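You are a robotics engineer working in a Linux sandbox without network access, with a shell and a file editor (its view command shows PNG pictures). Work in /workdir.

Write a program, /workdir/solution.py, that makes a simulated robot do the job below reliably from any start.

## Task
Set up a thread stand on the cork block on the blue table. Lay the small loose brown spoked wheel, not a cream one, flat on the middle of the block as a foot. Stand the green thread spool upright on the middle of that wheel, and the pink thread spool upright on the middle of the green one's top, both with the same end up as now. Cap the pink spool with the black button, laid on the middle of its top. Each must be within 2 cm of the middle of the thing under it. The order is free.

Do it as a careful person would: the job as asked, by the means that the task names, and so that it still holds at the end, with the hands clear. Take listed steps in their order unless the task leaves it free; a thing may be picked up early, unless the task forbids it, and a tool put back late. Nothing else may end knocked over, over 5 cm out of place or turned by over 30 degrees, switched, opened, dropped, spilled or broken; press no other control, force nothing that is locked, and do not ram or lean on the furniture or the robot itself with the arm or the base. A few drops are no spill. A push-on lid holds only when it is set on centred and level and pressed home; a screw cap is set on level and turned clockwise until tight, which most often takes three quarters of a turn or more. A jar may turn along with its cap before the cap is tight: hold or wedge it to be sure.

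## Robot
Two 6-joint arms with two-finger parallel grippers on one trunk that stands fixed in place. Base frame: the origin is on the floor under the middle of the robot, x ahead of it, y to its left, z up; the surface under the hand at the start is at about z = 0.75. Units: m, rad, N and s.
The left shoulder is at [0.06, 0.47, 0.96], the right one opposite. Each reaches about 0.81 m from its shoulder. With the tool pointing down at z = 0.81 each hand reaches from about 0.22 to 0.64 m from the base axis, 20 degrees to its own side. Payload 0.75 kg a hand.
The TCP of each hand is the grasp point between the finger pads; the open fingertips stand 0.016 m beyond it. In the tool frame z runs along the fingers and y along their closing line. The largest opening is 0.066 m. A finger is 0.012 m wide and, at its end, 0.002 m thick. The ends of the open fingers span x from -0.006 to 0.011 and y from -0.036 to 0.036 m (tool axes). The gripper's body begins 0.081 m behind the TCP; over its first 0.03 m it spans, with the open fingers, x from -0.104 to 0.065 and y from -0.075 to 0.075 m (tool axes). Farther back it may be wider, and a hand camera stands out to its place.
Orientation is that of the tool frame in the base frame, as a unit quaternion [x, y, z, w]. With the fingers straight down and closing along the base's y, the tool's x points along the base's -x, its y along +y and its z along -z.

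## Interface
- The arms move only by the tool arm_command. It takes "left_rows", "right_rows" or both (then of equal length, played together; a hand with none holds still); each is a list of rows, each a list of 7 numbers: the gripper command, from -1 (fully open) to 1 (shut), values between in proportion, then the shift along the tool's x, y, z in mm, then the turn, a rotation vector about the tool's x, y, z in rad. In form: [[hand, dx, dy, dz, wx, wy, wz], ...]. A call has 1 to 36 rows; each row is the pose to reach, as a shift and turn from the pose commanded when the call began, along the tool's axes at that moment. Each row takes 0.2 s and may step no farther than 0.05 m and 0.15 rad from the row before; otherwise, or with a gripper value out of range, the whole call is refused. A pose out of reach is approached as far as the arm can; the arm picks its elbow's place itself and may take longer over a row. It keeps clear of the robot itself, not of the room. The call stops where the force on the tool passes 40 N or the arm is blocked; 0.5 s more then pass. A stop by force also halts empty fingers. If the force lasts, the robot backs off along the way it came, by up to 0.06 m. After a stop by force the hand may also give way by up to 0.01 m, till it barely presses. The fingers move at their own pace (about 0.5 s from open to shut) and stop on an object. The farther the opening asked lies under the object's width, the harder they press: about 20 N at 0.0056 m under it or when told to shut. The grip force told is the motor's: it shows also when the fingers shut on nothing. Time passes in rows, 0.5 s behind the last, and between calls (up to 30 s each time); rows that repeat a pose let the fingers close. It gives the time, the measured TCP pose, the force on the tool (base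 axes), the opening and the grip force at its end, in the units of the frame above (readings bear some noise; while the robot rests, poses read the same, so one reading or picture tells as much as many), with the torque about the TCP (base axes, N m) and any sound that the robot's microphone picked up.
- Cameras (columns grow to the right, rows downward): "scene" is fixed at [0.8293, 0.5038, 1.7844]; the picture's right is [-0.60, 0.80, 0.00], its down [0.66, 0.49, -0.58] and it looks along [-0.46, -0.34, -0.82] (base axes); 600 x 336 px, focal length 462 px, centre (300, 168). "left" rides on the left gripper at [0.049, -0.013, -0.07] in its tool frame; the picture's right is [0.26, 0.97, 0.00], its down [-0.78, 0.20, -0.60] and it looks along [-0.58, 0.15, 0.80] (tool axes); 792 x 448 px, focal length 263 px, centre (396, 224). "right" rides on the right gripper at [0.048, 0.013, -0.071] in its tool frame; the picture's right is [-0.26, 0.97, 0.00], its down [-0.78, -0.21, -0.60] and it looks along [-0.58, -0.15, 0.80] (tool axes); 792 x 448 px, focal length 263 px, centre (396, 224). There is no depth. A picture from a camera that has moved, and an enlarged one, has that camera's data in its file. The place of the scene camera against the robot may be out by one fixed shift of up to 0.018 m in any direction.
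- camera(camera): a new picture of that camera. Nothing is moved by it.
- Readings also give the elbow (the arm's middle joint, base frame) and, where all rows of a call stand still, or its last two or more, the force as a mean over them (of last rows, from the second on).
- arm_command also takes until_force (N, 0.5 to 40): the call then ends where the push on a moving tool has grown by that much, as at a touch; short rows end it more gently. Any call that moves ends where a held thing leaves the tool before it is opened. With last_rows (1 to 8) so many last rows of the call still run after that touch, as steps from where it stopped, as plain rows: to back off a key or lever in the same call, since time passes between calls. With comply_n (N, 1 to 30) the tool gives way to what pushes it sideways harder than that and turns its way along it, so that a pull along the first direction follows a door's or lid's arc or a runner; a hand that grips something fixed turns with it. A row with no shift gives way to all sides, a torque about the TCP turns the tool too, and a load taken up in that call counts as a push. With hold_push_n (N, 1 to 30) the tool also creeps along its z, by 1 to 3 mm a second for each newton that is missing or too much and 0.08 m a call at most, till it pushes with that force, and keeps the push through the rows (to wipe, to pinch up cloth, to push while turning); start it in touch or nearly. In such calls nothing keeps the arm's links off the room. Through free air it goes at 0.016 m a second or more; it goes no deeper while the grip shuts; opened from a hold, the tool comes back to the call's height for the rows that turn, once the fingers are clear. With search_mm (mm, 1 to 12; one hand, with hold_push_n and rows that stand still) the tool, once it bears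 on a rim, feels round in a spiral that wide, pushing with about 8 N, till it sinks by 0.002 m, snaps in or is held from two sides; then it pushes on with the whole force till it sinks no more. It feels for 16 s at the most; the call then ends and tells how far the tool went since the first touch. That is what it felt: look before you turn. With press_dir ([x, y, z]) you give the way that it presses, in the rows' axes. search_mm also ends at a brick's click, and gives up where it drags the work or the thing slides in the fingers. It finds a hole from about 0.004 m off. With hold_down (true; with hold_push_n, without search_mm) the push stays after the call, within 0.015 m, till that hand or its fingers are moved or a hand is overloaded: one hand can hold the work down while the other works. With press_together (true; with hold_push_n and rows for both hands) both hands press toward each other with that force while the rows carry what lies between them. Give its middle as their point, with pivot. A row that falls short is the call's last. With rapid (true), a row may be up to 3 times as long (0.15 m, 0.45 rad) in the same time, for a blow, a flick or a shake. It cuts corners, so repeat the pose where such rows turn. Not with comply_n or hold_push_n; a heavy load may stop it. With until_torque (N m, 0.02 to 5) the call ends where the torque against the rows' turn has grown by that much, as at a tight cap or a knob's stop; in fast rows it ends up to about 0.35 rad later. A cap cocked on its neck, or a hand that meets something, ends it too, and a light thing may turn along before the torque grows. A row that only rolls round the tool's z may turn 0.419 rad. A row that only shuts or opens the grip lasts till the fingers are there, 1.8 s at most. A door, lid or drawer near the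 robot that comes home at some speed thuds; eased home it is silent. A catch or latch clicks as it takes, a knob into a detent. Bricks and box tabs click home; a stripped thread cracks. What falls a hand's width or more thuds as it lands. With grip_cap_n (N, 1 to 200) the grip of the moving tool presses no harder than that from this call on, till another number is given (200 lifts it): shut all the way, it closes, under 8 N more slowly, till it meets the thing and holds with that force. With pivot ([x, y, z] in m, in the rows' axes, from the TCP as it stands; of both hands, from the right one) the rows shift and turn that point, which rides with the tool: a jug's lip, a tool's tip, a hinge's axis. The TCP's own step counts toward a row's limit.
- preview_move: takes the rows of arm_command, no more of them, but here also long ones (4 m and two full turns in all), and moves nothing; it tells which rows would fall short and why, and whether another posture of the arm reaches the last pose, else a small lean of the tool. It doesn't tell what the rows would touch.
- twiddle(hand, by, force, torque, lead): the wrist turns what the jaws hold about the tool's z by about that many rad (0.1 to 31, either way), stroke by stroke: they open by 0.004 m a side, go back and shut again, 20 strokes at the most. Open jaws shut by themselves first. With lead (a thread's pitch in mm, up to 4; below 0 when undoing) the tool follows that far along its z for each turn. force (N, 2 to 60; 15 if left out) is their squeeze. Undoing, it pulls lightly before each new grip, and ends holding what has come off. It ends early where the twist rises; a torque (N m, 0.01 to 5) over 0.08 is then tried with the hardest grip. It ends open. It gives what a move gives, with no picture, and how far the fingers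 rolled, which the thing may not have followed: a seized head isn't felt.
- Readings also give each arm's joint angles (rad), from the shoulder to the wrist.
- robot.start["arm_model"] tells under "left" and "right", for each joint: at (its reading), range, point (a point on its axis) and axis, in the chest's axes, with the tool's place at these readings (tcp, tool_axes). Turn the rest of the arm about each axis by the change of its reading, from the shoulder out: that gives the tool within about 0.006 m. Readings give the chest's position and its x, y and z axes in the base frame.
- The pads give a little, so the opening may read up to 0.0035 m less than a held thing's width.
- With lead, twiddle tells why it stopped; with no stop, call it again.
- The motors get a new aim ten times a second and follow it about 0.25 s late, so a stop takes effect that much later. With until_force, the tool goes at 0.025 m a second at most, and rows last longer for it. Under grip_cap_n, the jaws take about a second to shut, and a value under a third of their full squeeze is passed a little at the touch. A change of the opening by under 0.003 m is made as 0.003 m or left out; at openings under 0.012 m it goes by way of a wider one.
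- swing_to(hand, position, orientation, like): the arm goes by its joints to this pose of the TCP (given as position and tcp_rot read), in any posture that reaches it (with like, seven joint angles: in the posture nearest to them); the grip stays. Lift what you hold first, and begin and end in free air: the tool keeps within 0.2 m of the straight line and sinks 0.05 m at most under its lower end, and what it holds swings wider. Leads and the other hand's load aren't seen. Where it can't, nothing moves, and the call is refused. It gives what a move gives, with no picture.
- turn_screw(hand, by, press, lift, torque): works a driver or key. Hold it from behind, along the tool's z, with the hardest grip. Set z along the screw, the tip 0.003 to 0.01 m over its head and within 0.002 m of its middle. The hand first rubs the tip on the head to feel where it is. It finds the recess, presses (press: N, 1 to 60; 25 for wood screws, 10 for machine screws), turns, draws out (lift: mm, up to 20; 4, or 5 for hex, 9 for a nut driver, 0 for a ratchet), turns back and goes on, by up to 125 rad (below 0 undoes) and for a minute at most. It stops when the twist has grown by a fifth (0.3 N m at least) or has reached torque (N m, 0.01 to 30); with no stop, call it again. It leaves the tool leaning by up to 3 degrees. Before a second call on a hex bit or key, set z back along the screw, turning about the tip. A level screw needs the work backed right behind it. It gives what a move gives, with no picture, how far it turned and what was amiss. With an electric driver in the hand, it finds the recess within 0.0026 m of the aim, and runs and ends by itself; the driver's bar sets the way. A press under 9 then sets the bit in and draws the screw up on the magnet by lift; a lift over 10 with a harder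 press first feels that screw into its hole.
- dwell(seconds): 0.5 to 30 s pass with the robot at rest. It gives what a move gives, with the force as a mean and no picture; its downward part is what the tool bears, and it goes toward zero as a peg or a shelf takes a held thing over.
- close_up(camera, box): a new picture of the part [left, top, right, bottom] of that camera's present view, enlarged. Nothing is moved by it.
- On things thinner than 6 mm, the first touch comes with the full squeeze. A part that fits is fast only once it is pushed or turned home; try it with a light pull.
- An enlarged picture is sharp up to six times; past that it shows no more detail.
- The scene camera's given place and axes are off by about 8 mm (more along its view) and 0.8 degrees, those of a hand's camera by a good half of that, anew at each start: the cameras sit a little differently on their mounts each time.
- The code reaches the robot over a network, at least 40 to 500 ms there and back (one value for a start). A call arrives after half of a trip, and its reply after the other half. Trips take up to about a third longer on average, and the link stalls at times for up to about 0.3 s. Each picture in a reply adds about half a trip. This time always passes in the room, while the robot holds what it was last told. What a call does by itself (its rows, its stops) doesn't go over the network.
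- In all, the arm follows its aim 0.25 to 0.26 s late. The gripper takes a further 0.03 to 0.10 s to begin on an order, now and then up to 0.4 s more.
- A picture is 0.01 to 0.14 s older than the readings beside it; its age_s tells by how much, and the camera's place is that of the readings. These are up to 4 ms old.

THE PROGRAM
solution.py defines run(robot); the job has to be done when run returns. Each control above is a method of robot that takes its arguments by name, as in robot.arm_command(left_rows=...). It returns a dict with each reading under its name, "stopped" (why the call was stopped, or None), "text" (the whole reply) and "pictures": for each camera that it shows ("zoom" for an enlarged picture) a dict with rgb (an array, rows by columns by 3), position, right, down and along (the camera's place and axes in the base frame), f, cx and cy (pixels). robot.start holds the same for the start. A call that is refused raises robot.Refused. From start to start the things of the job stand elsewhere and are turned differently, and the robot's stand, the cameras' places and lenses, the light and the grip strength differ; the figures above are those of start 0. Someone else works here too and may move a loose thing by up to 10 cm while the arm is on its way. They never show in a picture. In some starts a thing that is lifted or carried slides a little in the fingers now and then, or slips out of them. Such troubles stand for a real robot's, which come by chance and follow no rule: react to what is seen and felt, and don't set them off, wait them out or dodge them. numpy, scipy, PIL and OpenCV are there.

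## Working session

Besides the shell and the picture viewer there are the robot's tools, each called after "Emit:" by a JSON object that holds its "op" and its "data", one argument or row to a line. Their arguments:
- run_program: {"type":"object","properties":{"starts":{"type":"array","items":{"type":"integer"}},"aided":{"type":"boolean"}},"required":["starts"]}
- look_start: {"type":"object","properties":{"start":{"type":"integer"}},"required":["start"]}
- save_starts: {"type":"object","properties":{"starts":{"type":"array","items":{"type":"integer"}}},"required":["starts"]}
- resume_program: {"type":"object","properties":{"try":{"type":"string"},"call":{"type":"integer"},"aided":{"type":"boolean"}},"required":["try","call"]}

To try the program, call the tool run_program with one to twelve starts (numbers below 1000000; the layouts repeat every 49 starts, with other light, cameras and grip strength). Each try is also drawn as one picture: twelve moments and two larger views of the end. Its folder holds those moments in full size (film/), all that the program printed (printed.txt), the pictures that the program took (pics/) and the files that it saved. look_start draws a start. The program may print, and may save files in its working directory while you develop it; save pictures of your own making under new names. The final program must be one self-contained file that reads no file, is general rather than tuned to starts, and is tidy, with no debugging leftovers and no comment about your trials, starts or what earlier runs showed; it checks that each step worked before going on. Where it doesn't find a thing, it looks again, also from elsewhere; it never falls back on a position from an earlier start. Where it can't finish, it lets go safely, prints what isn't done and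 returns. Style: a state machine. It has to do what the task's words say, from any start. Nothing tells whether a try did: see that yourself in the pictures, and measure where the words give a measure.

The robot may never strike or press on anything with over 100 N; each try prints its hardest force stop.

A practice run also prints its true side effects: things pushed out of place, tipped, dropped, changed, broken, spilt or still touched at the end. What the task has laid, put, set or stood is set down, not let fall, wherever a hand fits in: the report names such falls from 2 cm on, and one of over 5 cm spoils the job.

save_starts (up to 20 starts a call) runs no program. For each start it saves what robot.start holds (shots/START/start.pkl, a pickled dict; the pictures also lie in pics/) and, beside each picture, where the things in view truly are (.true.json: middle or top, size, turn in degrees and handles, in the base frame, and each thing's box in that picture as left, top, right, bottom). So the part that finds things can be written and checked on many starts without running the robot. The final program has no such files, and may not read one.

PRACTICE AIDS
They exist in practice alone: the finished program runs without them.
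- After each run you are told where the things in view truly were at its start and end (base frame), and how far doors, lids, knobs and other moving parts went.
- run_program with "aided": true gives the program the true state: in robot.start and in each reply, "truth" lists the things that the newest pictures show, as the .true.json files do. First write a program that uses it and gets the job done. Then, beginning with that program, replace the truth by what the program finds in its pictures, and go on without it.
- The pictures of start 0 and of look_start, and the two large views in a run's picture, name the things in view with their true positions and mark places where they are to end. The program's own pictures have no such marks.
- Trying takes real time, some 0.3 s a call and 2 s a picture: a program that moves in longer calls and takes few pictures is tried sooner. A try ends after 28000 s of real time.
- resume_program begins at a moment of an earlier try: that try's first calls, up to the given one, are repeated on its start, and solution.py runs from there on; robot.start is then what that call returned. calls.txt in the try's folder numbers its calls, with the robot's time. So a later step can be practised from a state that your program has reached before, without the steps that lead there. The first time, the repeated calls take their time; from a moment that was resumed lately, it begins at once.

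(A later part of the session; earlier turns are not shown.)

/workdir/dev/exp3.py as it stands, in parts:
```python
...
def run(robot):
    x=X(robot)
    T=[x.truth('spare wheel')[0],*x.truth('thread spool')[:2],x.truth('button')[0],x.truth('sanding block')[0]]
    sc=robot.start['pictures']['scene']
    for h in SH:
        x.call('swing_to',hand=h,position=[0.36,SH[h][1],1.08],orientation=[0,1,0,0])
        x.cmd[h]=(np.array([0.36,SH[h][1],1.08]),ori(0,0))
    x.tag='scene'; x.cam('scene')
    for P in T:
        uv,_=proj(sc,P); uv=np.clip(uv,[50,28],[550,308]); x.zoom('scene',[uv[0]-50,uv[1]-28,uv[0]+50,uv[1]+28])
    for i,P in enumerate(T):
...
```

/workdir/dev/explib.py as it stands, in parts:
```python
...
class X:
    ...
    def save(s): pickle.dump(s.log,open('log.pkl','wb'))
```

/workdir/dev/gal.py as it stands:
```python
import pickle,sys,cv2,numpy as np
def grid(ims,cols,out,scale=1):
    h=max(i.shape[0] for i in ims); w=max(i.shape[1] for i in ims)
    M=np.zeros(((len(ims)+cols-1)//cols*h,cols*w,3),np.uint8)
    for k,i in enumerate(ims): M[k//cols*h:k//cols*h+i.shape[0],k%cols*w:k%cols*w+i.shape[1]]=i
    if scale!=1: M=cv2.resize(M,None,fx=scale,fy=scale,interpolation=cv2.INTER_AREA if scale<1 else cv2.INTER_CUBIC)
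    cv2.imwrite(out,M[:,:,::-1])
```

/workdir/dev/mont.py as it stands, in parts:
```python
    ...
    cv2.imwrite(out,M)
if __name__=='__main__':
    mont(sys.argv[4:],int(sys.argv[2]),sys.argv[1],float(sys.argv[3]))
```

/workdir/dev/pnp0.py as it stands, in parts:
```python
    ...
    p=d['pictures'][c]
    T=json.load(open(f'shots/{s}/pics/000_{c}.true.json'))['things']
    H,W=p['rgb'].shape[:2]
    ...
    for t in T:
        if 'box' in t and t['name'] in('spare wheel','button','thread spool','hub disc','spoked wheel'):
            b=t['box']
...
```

View /workdir/view/m0.png

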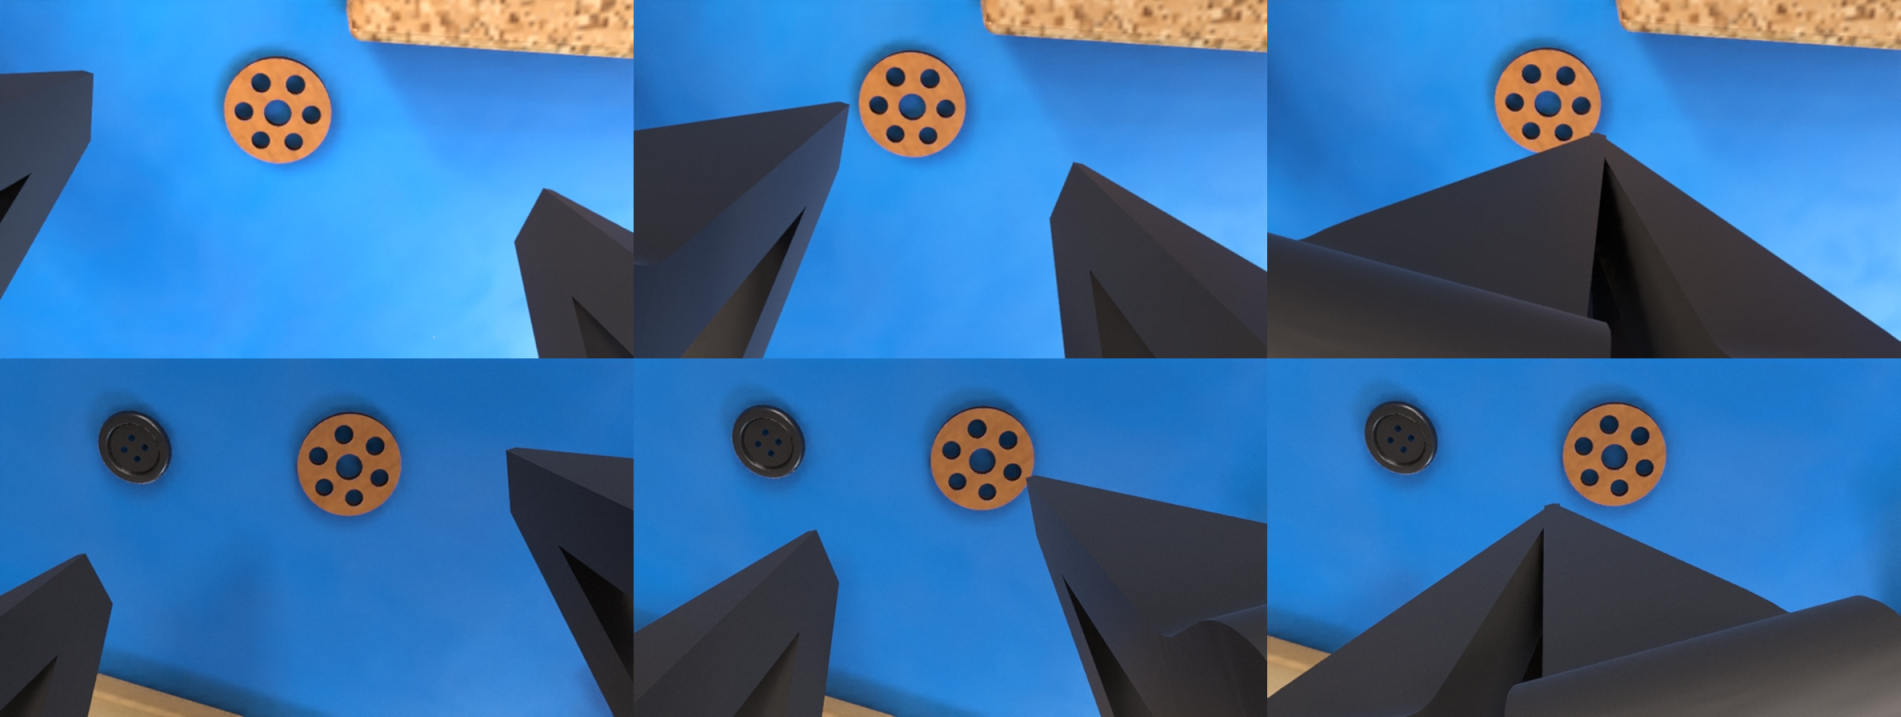

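```bash
cd /workdir; cat > dev/fing.py <<'E'
import sys; sys.path.insert(0,'dev')
from gal import *
from scipy.spatial.transform import Rotation as Rot
np.set_printoptions(precision=2,suppress=True,linewidth=190)
# given mount in the tool frame
for h in ('left','right'):
    A=[]
    for s in range(40):
        d=pickle.load(open(f'shots/{s}/start.pkl','rb')); p=d['pictures'][h]
        R=Rot.from_quat(d[h+'_tcp_rot']).as_matrix()
        A.append(np.r_[R.T@(p['position']-d[h+'_position'])*1000,R.T@p['right']*100,R.T@p['along']*100])
    print(h,np.mean(A,0),np.std(A,0))
def corners(rgb):
    g=rgb.astype(np.float32)
    m=((g[...,2]<125)&(g[...,2]-g[...,0]<70)&(g[...,0]<100)).astype(np.uint8)
    m=cv2.morphologyEx(m,cv2.MORPH_OPEN,np.ones((3,3)))
    cs,_=cv2.findContours(m,cv2.RETR_EXTERNAL,cv2.CHAIN_APPROX_NONE)
    cs=sorted(cs,key=cv2.contourArea)[-2:]
    cs.sort(key=lambda c:c[:,0,0].mean())
    return [cv2.approxPolyDP(c,1.5,True)[:,0] for c in cs]
for s in (1,3):
    log=pickle.load(open(f'runs/006_start{s}/log.pkl','rb'))
    for n,kw,r in log:
        if 'left_opening' in r: last=r
        if n=='close_up' and kw['tag'][0]=='fing' and kw['tag'][2]<1:
            p=r['pictures']['zoom']; print(s,kw['tag'],last[kw['tag'][1]+'_opening'],p['f'],p['cx'],p['cy'],[c.tolist() for c in corners(p['rgb'])])
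E
python3 dev/fing.py
```

```text
left [ 48.05 -12.8  -71.51  25.64  96.66  -0.03 -57.66  15.32  80.26] [0.34 0.28 0.21 0.1  0.03 0.1  0.09 0.11 0.07]
right [ 48.    12.7  -70.67 -25.61  96.66  -0.   -57.65 -15.28  80.27] [0.32 0.34 0.15 0.1  0.03 0.14 0.1  0.13 0.07]
1 ('fing', 'left', -1) 0.0661 789.1 396.0 342.0 [[[111, 91], [86, 89], [0, 93], [0, 370], [111, 176], [115, 93]], [[679, 237], [644, 300], [674, 447], [791, 447], [791, 291], [689, 238]]]
1 ('fing', 'left', -0.5) 0.0499 789.1 396.0 342.0 [[[189, 111], [173, 108], [0, 122], [0, 447], [59, 447], [182, 192], [190, 120]], [[617, 221], [585, 287], [611, 447], [791, 447], [791, 312], [627, 222]]]
1 ('fing', 'left', 0) 0.0331 789.1 396.0 342.0 [[[268, 131], [251, 128], [0, 164], [0, 447], [160, 446], [254, 211]], [[550, 204], [521, 272], [540, 447], [791, 447], [791, 340], [564, 207]]]
1 ('fing', 'left', 0.5) 0.0171 789.1 396.0 342.0 [[[339, 149], [330, 146], [315, 148], [0, 217], [0, 447], [242, 447], [282, 325], [286, 322], [285, 319], [291, 310], [292, 298], [296, 296], [299, 282], [303, 276], [308, 260], [307, 256], [313, 243], [313, 234], [318, 224], [317, 218], [320, 216], [320, 210], [322, 209], [321, 204], [323, 200], [321, 197], [324, 196], [329, 171], [334, 161], [337, 160]], [[484, 188], [459, 258], [470, 447], [791, 447], [790, 372], [496, 189]]]
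1 ('fing', 'left', -1) 0.0661 789.1 396.0 342.0 [[[114, 92], [105, 89], [0, 93], [0, 370], [112, 174]], [[679, 237], [644, 300], [674, 447], [791, 447], [791, 291], [690, 238]]]
3 ('fing', 'right', -1) 0.0659 789.1 396.0 342.0 [[[106, 245], [96, 246], [0, 296], [0, 447], [109, 447], [119, 399], [123, 393], [123, 384], [139, 304]], [[633, 115], [639, 193], [766, 446], [791, 447], [791, 126], [654, 112]]]
3 ('fing', 'right', -0.5) 0.05 789.1 396.0 342.0 [[[318, 446], [310, 441], [298, 438], [286, 430], [273, 427], [268, 421], [250, 419], [244, 414], [217, 412], [209, 405], [185, 405], [180, 401], [179, 392], [195, 293], [164, 230], [144, 237], [0, 317], [0, 447], [168, 447], [177, 405], [315, 447]], [[564, 131], [563, 137], [572, 206], [676, 447], [791, 447], [791, 159], [581, 129]]]
3 ('fing', 'right', 0) 0.0331 789.1 396.0 342.0 [[[227, 215], [211, 220], [0, 343], [0, 447], [234, 447], [239, 421], [295, 437], [294, 434], [249, 421], [240, 415], [255, 278]], [[491, 149], [504, 221], [584, 447], [791, 447], [791, 206], [503, 146]]]
3 ('fing', 'right', 0.5) 0.0169 789.1 396.0 342.0 [[[289, 201], [276, 203], [39, 350], [28, 353], [29, 356], [3, 373], [0, 376], [0, 447], [299, 447], [302, 437], [303, 392], [313, 265]], [[425, 165], [442, 237], [503, 447], [612, 447], [630, 443], [641, 436], [654, 436], [655, 433], [665, 433], [671, 430], [674, 432], [684, 425], [692, 426], [701, 421], [706, 422], [712, 420], [717, 415], [721, 416], [727, 412], [731, 414], [733, 410], [742, 408], [746, 404], [760, 403], [763, 399], [775, 398], [776, 394], [777, 396], [782, 396], [791, 391], [791, 268], [452, 167], [451, 159], [445, 154], [436, 155], [430, 164]]]
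3 ('fing', 'right', -1) 0.0659 789.1 396.0 342.0 [[[106, 245], [96, 246], [0, 296], [0, 447], [109, 446], [123, 382], [126, 379], [126, 370], [139, 312], [139, 304]], [[634, 114], [633, 122], [639, 193], [767, 447], [791, 447], [791, 126], [655, 112]]]
```

```bash
cd /workdir; cat > dev/fing2.py <<'E'
import sys; sys.path.insert(0,'dev')
from gal import *
from scipy.spatial.transform import Rotation as Rot
from scipy.optimize import least_squares
np.set_printoptions(precision=3,suppress=True,linewidth=190)
MOUNT={'left':(np.array([48.,-12.75,-71.1]),1),'right':(np.array([48.,12.75,-71.1]),-1)}
def mountR(h):
    s=MOUNT[h][1]; r=np.array([0.2563*s,0.9666,0]); a=np.array([-0.5766,0.153*s,0.8026]); r/=np.linalg.norm(r); a-=r*(a@r); a/=np.linalg.norm(a)
    return np.array([r,np.cross(a,r),a]).T
def segs(g,w):
    xn,xf,t,y0,ax,ay,cx,cy=g; out=[]
    for s in (-1,1):
        N=np.array([xn,s*(w+y0),16]);F=np.array([xf,s*(w+y0),16]);O=np.array([xn,s*(w+y0+t),16])
        A=O+np.array([ax,s*ay,-1])*18; C=F+np.array([-cx,s*cy,-1])*22
        out+=[(A,O,s,16),(O,N,s,3),(N,F,s,10),(F,C,s,16)]
    return out
def proj(P,p,h,m):
    R=Rot.from_rotvec(m[3:]).as_matrix()@mountR(h)
    q=(P-MOUNT[h][0]-m[:3])@R
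    return q[...,:2]/q[...,2:]*p['f']+[p['cx'],p['cy']]
def model(g,w,p,h,m):
    U=[];Nn=[]
    for a,b,s,n in segs(g,w):
        t=np.linspace(0.15,0.85,n)[:,None]
        uv=proj(a+(b-a)*t,p,h,m); d=uv[-1]-uv[0]; d/=np.linalg.norm(d)
        U.append(uv); Nn.append(np.tile(np.array([d[1],-d[0]])*-s,(n,1)))
    return np.vstack(U),np.vstack(Nn)
def edges(img,uv,n,reach):
    t=np.arange(-reach,reach+.01,0.5); P=(uv[:,None]+t[None,:,None]*n[:,None]-0.5).astype(np.float32)
    pr=cv2.remap(img,P[...,0],P[...,1],cv2.INTER_LINEAR,borderMode=cv2.BORDER_REPLICATE)
    g=pr[:,3:]-pr[:,:-3]; k=np.clip(g.argmax(1),1,g.shape[1]-2); i=np.arange(len(k))
    a,b,c=g[i,k-1],g[i,k],g[i,k+1]
    off=t[k]+0.75+0.5*np.clip(0.5*(a-c)/np.minimum(a-2*b+c,-1e-6),-1,1)
    ok=(b>6)&(uv[:,0]>2)&(uv[:,0]<img.shape[1]-2)&(uv[:,1]>2)&(uv[:,1]<img.shape[0]-2)
    return uv+off[:,None]*n,ok
def coarse(img,g,w,p,h):
    k=p['f']/263
    im=cv2.GaussianBlur(img,(0,0),1.5*k)
    best=(-1e9,None)
    for dz in np.arange(-8,8.1,2):
        uv,n=model(g,w,p,h,np.r_[mountR(h)[:,2]*dz,0,0,0])
        sh=np.stack(np.meshgrid(*[np.arange(-36,37,1.5)*k]*2),-1).reshape(-1,1,2)
        f=lambda P:cv2.remap(im,P[...,0].astype(np.float32),P[...,1].astype(np.float32),cv2.INTER_LINEAR,borderMode=cv2.BORDER_REPLICATE)
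        sc=np.tanh((f(uv+sh+n*2*k)-f(uv+sh-n*2*k))/40).mean(1)
        if sc.max()>best[0]: best=(sc.max(),uv+sh[sc.argmax()])
    r=least_squares(lambda m:(model(g,w,p,h,np.r_[m,0,0,0])[0]-best[1]).ravel(),np.zeros(3))
    return np.r_[r.x,0,0,0]
if __name__=='__main__':
    g=np.array([6,-6,1.8,0,0.2,0.55,0.2,0.0])
    data=[];M=[]
    for j,s in enumerate((1,3,12,21)):
        log=pickle.load(open(f'runs/006_start{s}/log.pkl','rb'))
        for n,kw,r in log:
            if 'left_opening' in r: last=r
            if n=='close_up' and kw['tag'][0]=='fing' and kw['tag'][2]<1:
                p=r['pictures']['zoom']; h=kw['tag'][1]
                data.append((j,h,p,last[h+'_opening']*500,cv2.GaussianBlur(p['rgb'][...,2].astype(np.float32),(0,0),0.8)))
                if len(M)==j: M.append(coarse(data[-1][4],g,data[-1][3],p,h))
    x=np.r_[g,np.ravel(M)]
    for reach in (25,20,12,6,4,3):
        obs=[]
        for j,h,p,w,img in data:
            uv,n=model(x[:8],w,p,h,x[8+6*j:14+6*j]); obs.append((*edges(img,uv,n,reach),n))
        def res(x):
            o=[]
            for (j,h,p,w,img),(e,ok,n) in zip(data,obs):
                uv,n=model(x[:8],w,p,h,x[8+6*j:14+6*j]); o.append((((uv-e)*n).sum(1))[ok])
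            m=x[8:].reshape(-1,6)
            return np.r_[np.concatenate(o),m[:,:3].ravel()/30,m[:,3:].ravel()/0.02,(x[0]+x[1])*10]
        r=least_squares(res,x,loss='cauchy',f_scale=reach/4); x=r.x
        print(reach,x[:8],np.median(np.abs(r.fun)),np.percentile(np.abs(r.fun),90))
    m=x[8:].reshape(-1,6); print(np.c_[m[:,:3],np.degrees(m[:,3:])])
    g=x[:8]; np.save('dev/fg.npy',g)
    ims=[]
    for (j,h,p,w,img) in data[::4]:
        im=p['rgb'].copy()
        for u in model(g,w,p,h,m[j])[0]: cv2.circle(im,(int(u[0]),int(u[1])),2,(255,255,0),-1)
        ims.append(im)
    grid(ims,3,'view/m0.png',0.7)
    for h in ('left','right'):
        A=[]
        for s in range(40):
            d=pickle.load(open(f'shots/{s}/start.pkl','rb')); p=d['pictures'][h]; w=d[h+'_opening']*500
            img=cv2.GaussianBlur(p['rgb'][...,2].astype(np.float32),(0,0),0.5)
            m=coarse(img,g,w,p,h)
            for reach in (4,3,2):
                uv,n=model(g,w,p,h,m); e,ok=edges(img,uv,n,reach)
                r=least_squares(lambda m:np.r_[((model(g,w,p,h,m)[0]-e)*n).sum(1)[ok],m[3:]/0.03],m,loss='cauchy',f_scale=0.4); m=r.x
            A.append(np.r_[m[:3],np.degrees(m[3:]),np.mean(np.abs(r.fun)<0.5)])
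        A=np.array(A); print(h,'mean',A.mean(0),'sd',A.std(0),'min',A.min(0),'max',A.max(0))
E
python3 dev/fing2.py
```

```text
25 [ 4.984 -4.984  1.799 -0.05   0.178  0.445  0.381  0.099] 0.27402462859607635 0.7608309640023323
20 [ 5.018 -5.018  1.643 -0.047  0.187  0.455  0.36   0.096] 0.24172004285809046 0.6595075852073896
12 [ 5.01  -5.01   1.601 -0.062  0.188  0.459  0.354  0.095] 0.20883314045128998 0.5993444405763716
6 [ 5.009 -5.008  1.597 -0.075  0.189  0.462  0.353  0.095] 0.20079180469021618 0.5765109506049539
4 [ 5.007 -5.007  1.602 -0.075  0.19   0.46   0.35   0.094] 0.1967969629619325 0.5650174755429587
3 [ 5.008 -5.008  1.608 -0.073  0.191  0.459  0.348  0.093] 0.1909513345822552 0.5633726416611906
[[-7.695  1.305  3.339  0.221  0.243 -0.23 ]
 [-4.476  2.338 -0.781 -0.077  0.13  -0.151]
 [ 0.775 -0.65  -8.244  0.24  -0.087 -0.331]
 [-2.662 -0.595  0.558 -0.316 -0.071 -0.048]]
left mean [-3.693 -0.051  0.334 -0.093  0.24  -0.202  0.991] sd [3.039 2.569 4.355 0.305 0.253 0.242 0.02 ] min [-9.989 -7.62  -7.788 -0.719 -0.257 -0.571  0.887] max [4.008 4.564 9.053 0.98  0.865 0.416 1.   ]
right mean [-4.005 -0.076 -0.579 -0.002  0.257  0.149  0.993] sd [3.498 3.277 4.853 0.296 0.254 0.285 0.016] min [-13.899  -6.352  -8.936  -0.573  -0.299  -0.595   0.914] max [0.596 9.598 9.516 1.086 0.753 0.683 1.   ]
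```

View /workdir/view/m0.png

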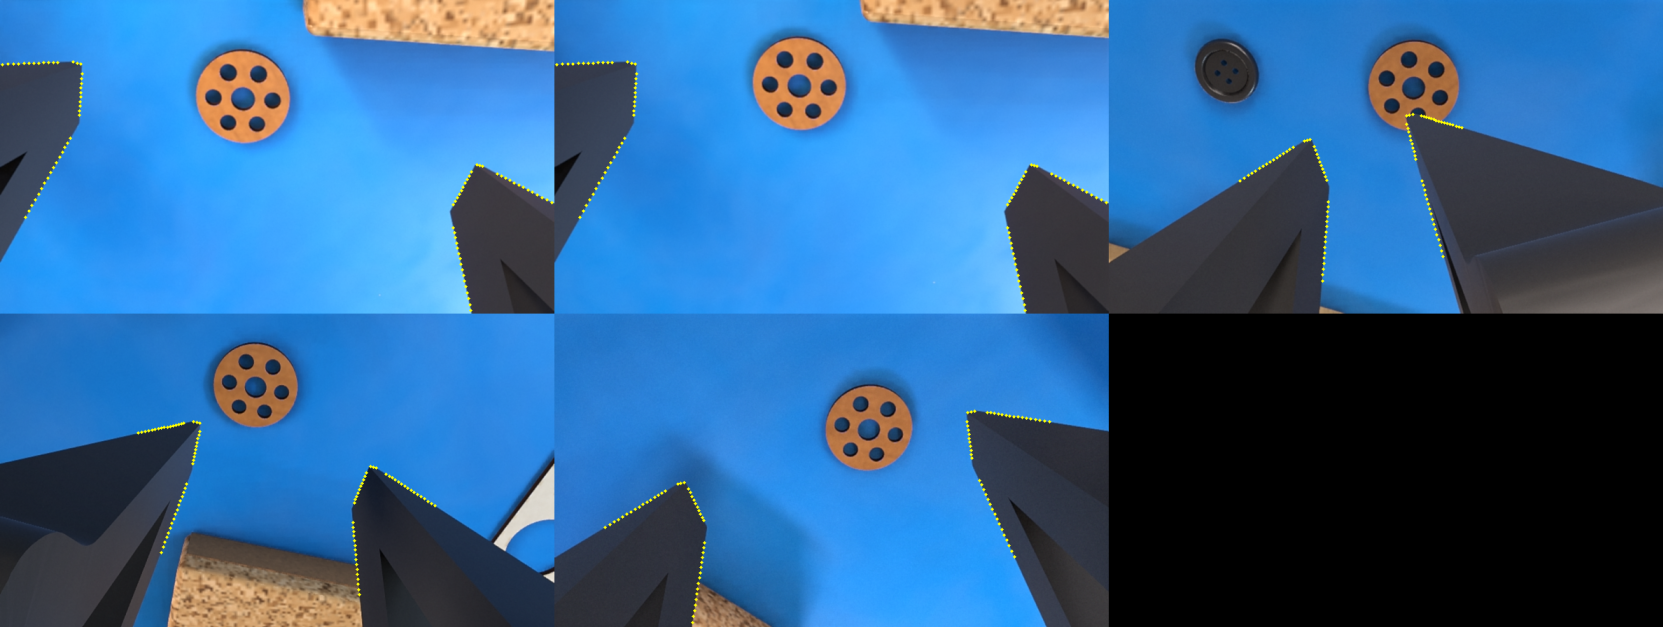

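```bash
cd /workdir; cat > dev/colstat.py <<'E'
import sys; sys.path.insert(0,'dev')
import json,pickle,numpy as np,cv2
from scipy.optimize import least_squares
from scipy.spatial.transform import Rotation as Rot
np.set_printoptions(precision=2,suppress=True,linewidth=150)
def truecam(s,c):
    d=pickle.load(open(f'shots/{s}/start.pkl','rb')); p=d['pictures'][c]
    T=json.load(open(f'shots/{s}/pics/000_{c}.true.json'))['things']
    H,W=p['rgb'].shape[:2]; P=[];U=[]
    for t in T:
        if 'box' in t and t['name'] in('spare wheel','button','thread spool','hub disc','spoked wheel'):
            b=t['box']
            if b[0]<=0 or b[1]<=0 or b[2]>=W or b[3]>=H: continue
            P.append(t['centre']);U.append([(b[0]+b[2])/2,(b[1]+b[3])/2])
    if len(P)<4: return None
    P=np.array(P);U=np.array(U); R0=np.array([p['right'],p['down'],p['along']]).T
    def pr(x,P):
        q=(P-p['position']-x[3:])@(Rot.from_rotvec(x[:3]).as_matrix()@R0); return q[...,:2]/q[...,2:]*p['f']+[p['cx'],p['cy']]
    r=least_squares(lambda x:np.r_[(pr(x,P)-U).ravel(),x[3:]/0.01,x[:3]/0.1],np.zeros(6),loss='soft_l1')
    if np.abs(r.fun[:-6]).max()>1.1: return None
    return p,T,(lambda P:pr(r.x,np.asarray(P))),p['position']+r.x[3:],Rot.from_rotvec(r.x[:3]).as_matrix()@R0
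if __name__=='__main__':
  S={k:[] for k in ('brown','wood','white','green','pink','black','red','cork','blue','cream')}
  for c in ('scene','left','right'):
    for s in range(40):
        o=truecam(s,c)
        if o is None: continue
        p,T,pr,C,_=o; img=p['rgb']
        def smp(P):
            uv=(pr(P)-0.5).astype(np.float32)[None]; return np.median(cv2.remap(img,uv[...,0],uv[...,1],cv2.INTER_LINEAR)[0],0)
        ring=lambda c,r,z,a=np.linspace(0,6.28,12):np.c_[c[0]+r*np.cos(a),c[1]+r*np.sin(a),z+0*a]
        ns=nb=0
        for t in T:
            c0=np.array(t['centre']); n=t['name']
            if n=='thread spool': ns+=1
            if n=='button': nb+=1
            if 'box' not in t: continue
            a0=np.arctan2(*(C-c0)[1::-1]); el=np.arctan2(C[2]-c0[2],np.hypot(*(C-c0)[:2]))
            if n=='spare wheel': S['brown'].append(smp(ring(c0,0.006,0.753))); S['blue'].append(smp(ring(c0,0.03,0.75)))
            if n=='thread spool':
                S['wood' if ns==1 else 'white'].append(smp(ring(c0,0.009,0.793)))
                if el<1.2: S['green' if ns==1 else 'pink'].append(smp(ring(c0,0.012,0.766,a0+np.linspace(-.7,.7,7))))
                S['blue'].append(smp(ring(c0,0.04,0.75)))
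            if n=='button': S['black' if nb==1 else 'red'].append(smp(ring(c0,0.006,0.754)))
            if n=='sanding block': S['cork'].append(smp(ring(c0,0.02,0.78)))
            if n=='hub disc': S['cream'].append(smp(ring(c0,0.006,0.753)))
  im=np.full((900,900,3),255,np.uint8)
  for k,v in S.items():
    v=np.array(v,float); f=np.c_[np.log((v[:,0]+8)/(v[:,1]+8)),np.log((v[:,2]+8)/(v[:,1]+8)),v.mean(1)]
    print(k,len(v),'rg',np.percentile(f[:,0],[0,5,50,95,100]),'bg',np.percentile(f[:,1],[0,5,50,95,100]),'l',np.percentile(f[:,2],[0,5,50,95,100]))
    for a,b in zip(f,v):
        q=(int(520+a[0]*220),int(450-a[1]*400)); cv2.circle(im,q,4,b[::-1].tolist(),-1); cv2.putText(im,k[:2],q,0,0.3,(0,0,0))
  cv2.imwrite('view/m0.png',im)
E
python3 dev/colstat.py; python3 - <<'E'
import sys; sys.path.insert(0,'dev')
from colstat import *
from gal import grid
ims=[]
for s in (3,13,20,25,15,4):
    o=truecam(s,'scene')
    if o is None: continue
    p,T,pr,C,R=o; im=cv2.resize(p['rgb'],None,fx=1.5,fy=1.5)
    for x,z,col in ((0.16,0.83,(255,0,0)),(0.16,0.79,(0,255,0)),(0.19,0.83,(255,255,0))):
        for u in pr(np.c_[np.full(41,x),np.linspace(-.6,.6,41),np.full(41,z)]): cv2.circle(im,(int(u[0]*1.5),int(u[1]*1.5)),1,col,-1)
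    ims.append(im)
grid(ims,2,'view/m1.png')
E
```

```text
brown 57 rg [0.13 0.19 0.28 0.4  0.45] bg [-0.44 -0.37 -0.04  0.13  0.25] l [ 64.    76.17 111.   153.33 162.17]
wood 65 rg [-0.    0.    0.18  0.23  0.26] bg [-0.36 -0.35 -0.28 -0.    0.  ] l [  0.    19.33 172.5  218.   254.33]
white 65 rg [-0.09 -0.05  0.    0.05  0.06] bg [-0.06 -0.06  0.    0.04  0.06] l [  0.  164.3 228.5 252.9 255. ]
green 52 rg [-0.94 -0.92 -0.77 -0.62  0.  ] bg [-0.44 -0.43 -0.33 -0.16  0.  ] l [  0.    41.37  62.5  102.77 126.67]
pink 58 rg [0.   0.27 0.39 0.51 0.56] bg [0.   0.18 0.3  0.39 0.41] l [  0.    70.12 126.17 165.8  187.67]
black 68 rg [-0.38 -0.15 -0.02  0.07  0.08] bg [-0.02 -0.01  0.11  0.31  0.43] l [  2.67  31.46  52.67  88.85 221.83]
red 55 rg [0.19 0.67 1.08 1.26 1.36] bg [-0.09 -0.07  0.07  0.33  0.38] l [ 56.33  69.13  83.83 121.47 197.33]
cork 70 rg [-0.23 -0.1   0.2   0.27  0.3 ] bg [-0.41 -0.39 -0.32  0.22  0.3 ] l [ 37.67  46.07 150.   193.85 201.83]
blue 187 rg [-1.34 -1.23 -0.99 -0.53  0.  ] bg [0.   0.27 0.47 0.54 0.61] l [  0.    84.15 120.   164.48 214.67]
cream 66 rg [-0.11 -0.07 -0.01  0.01  0.03] bg [-0.04 -0.03 -0.    0.03  0.05] l [  0.   191.25 241.5  254.58 255.  ]
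```

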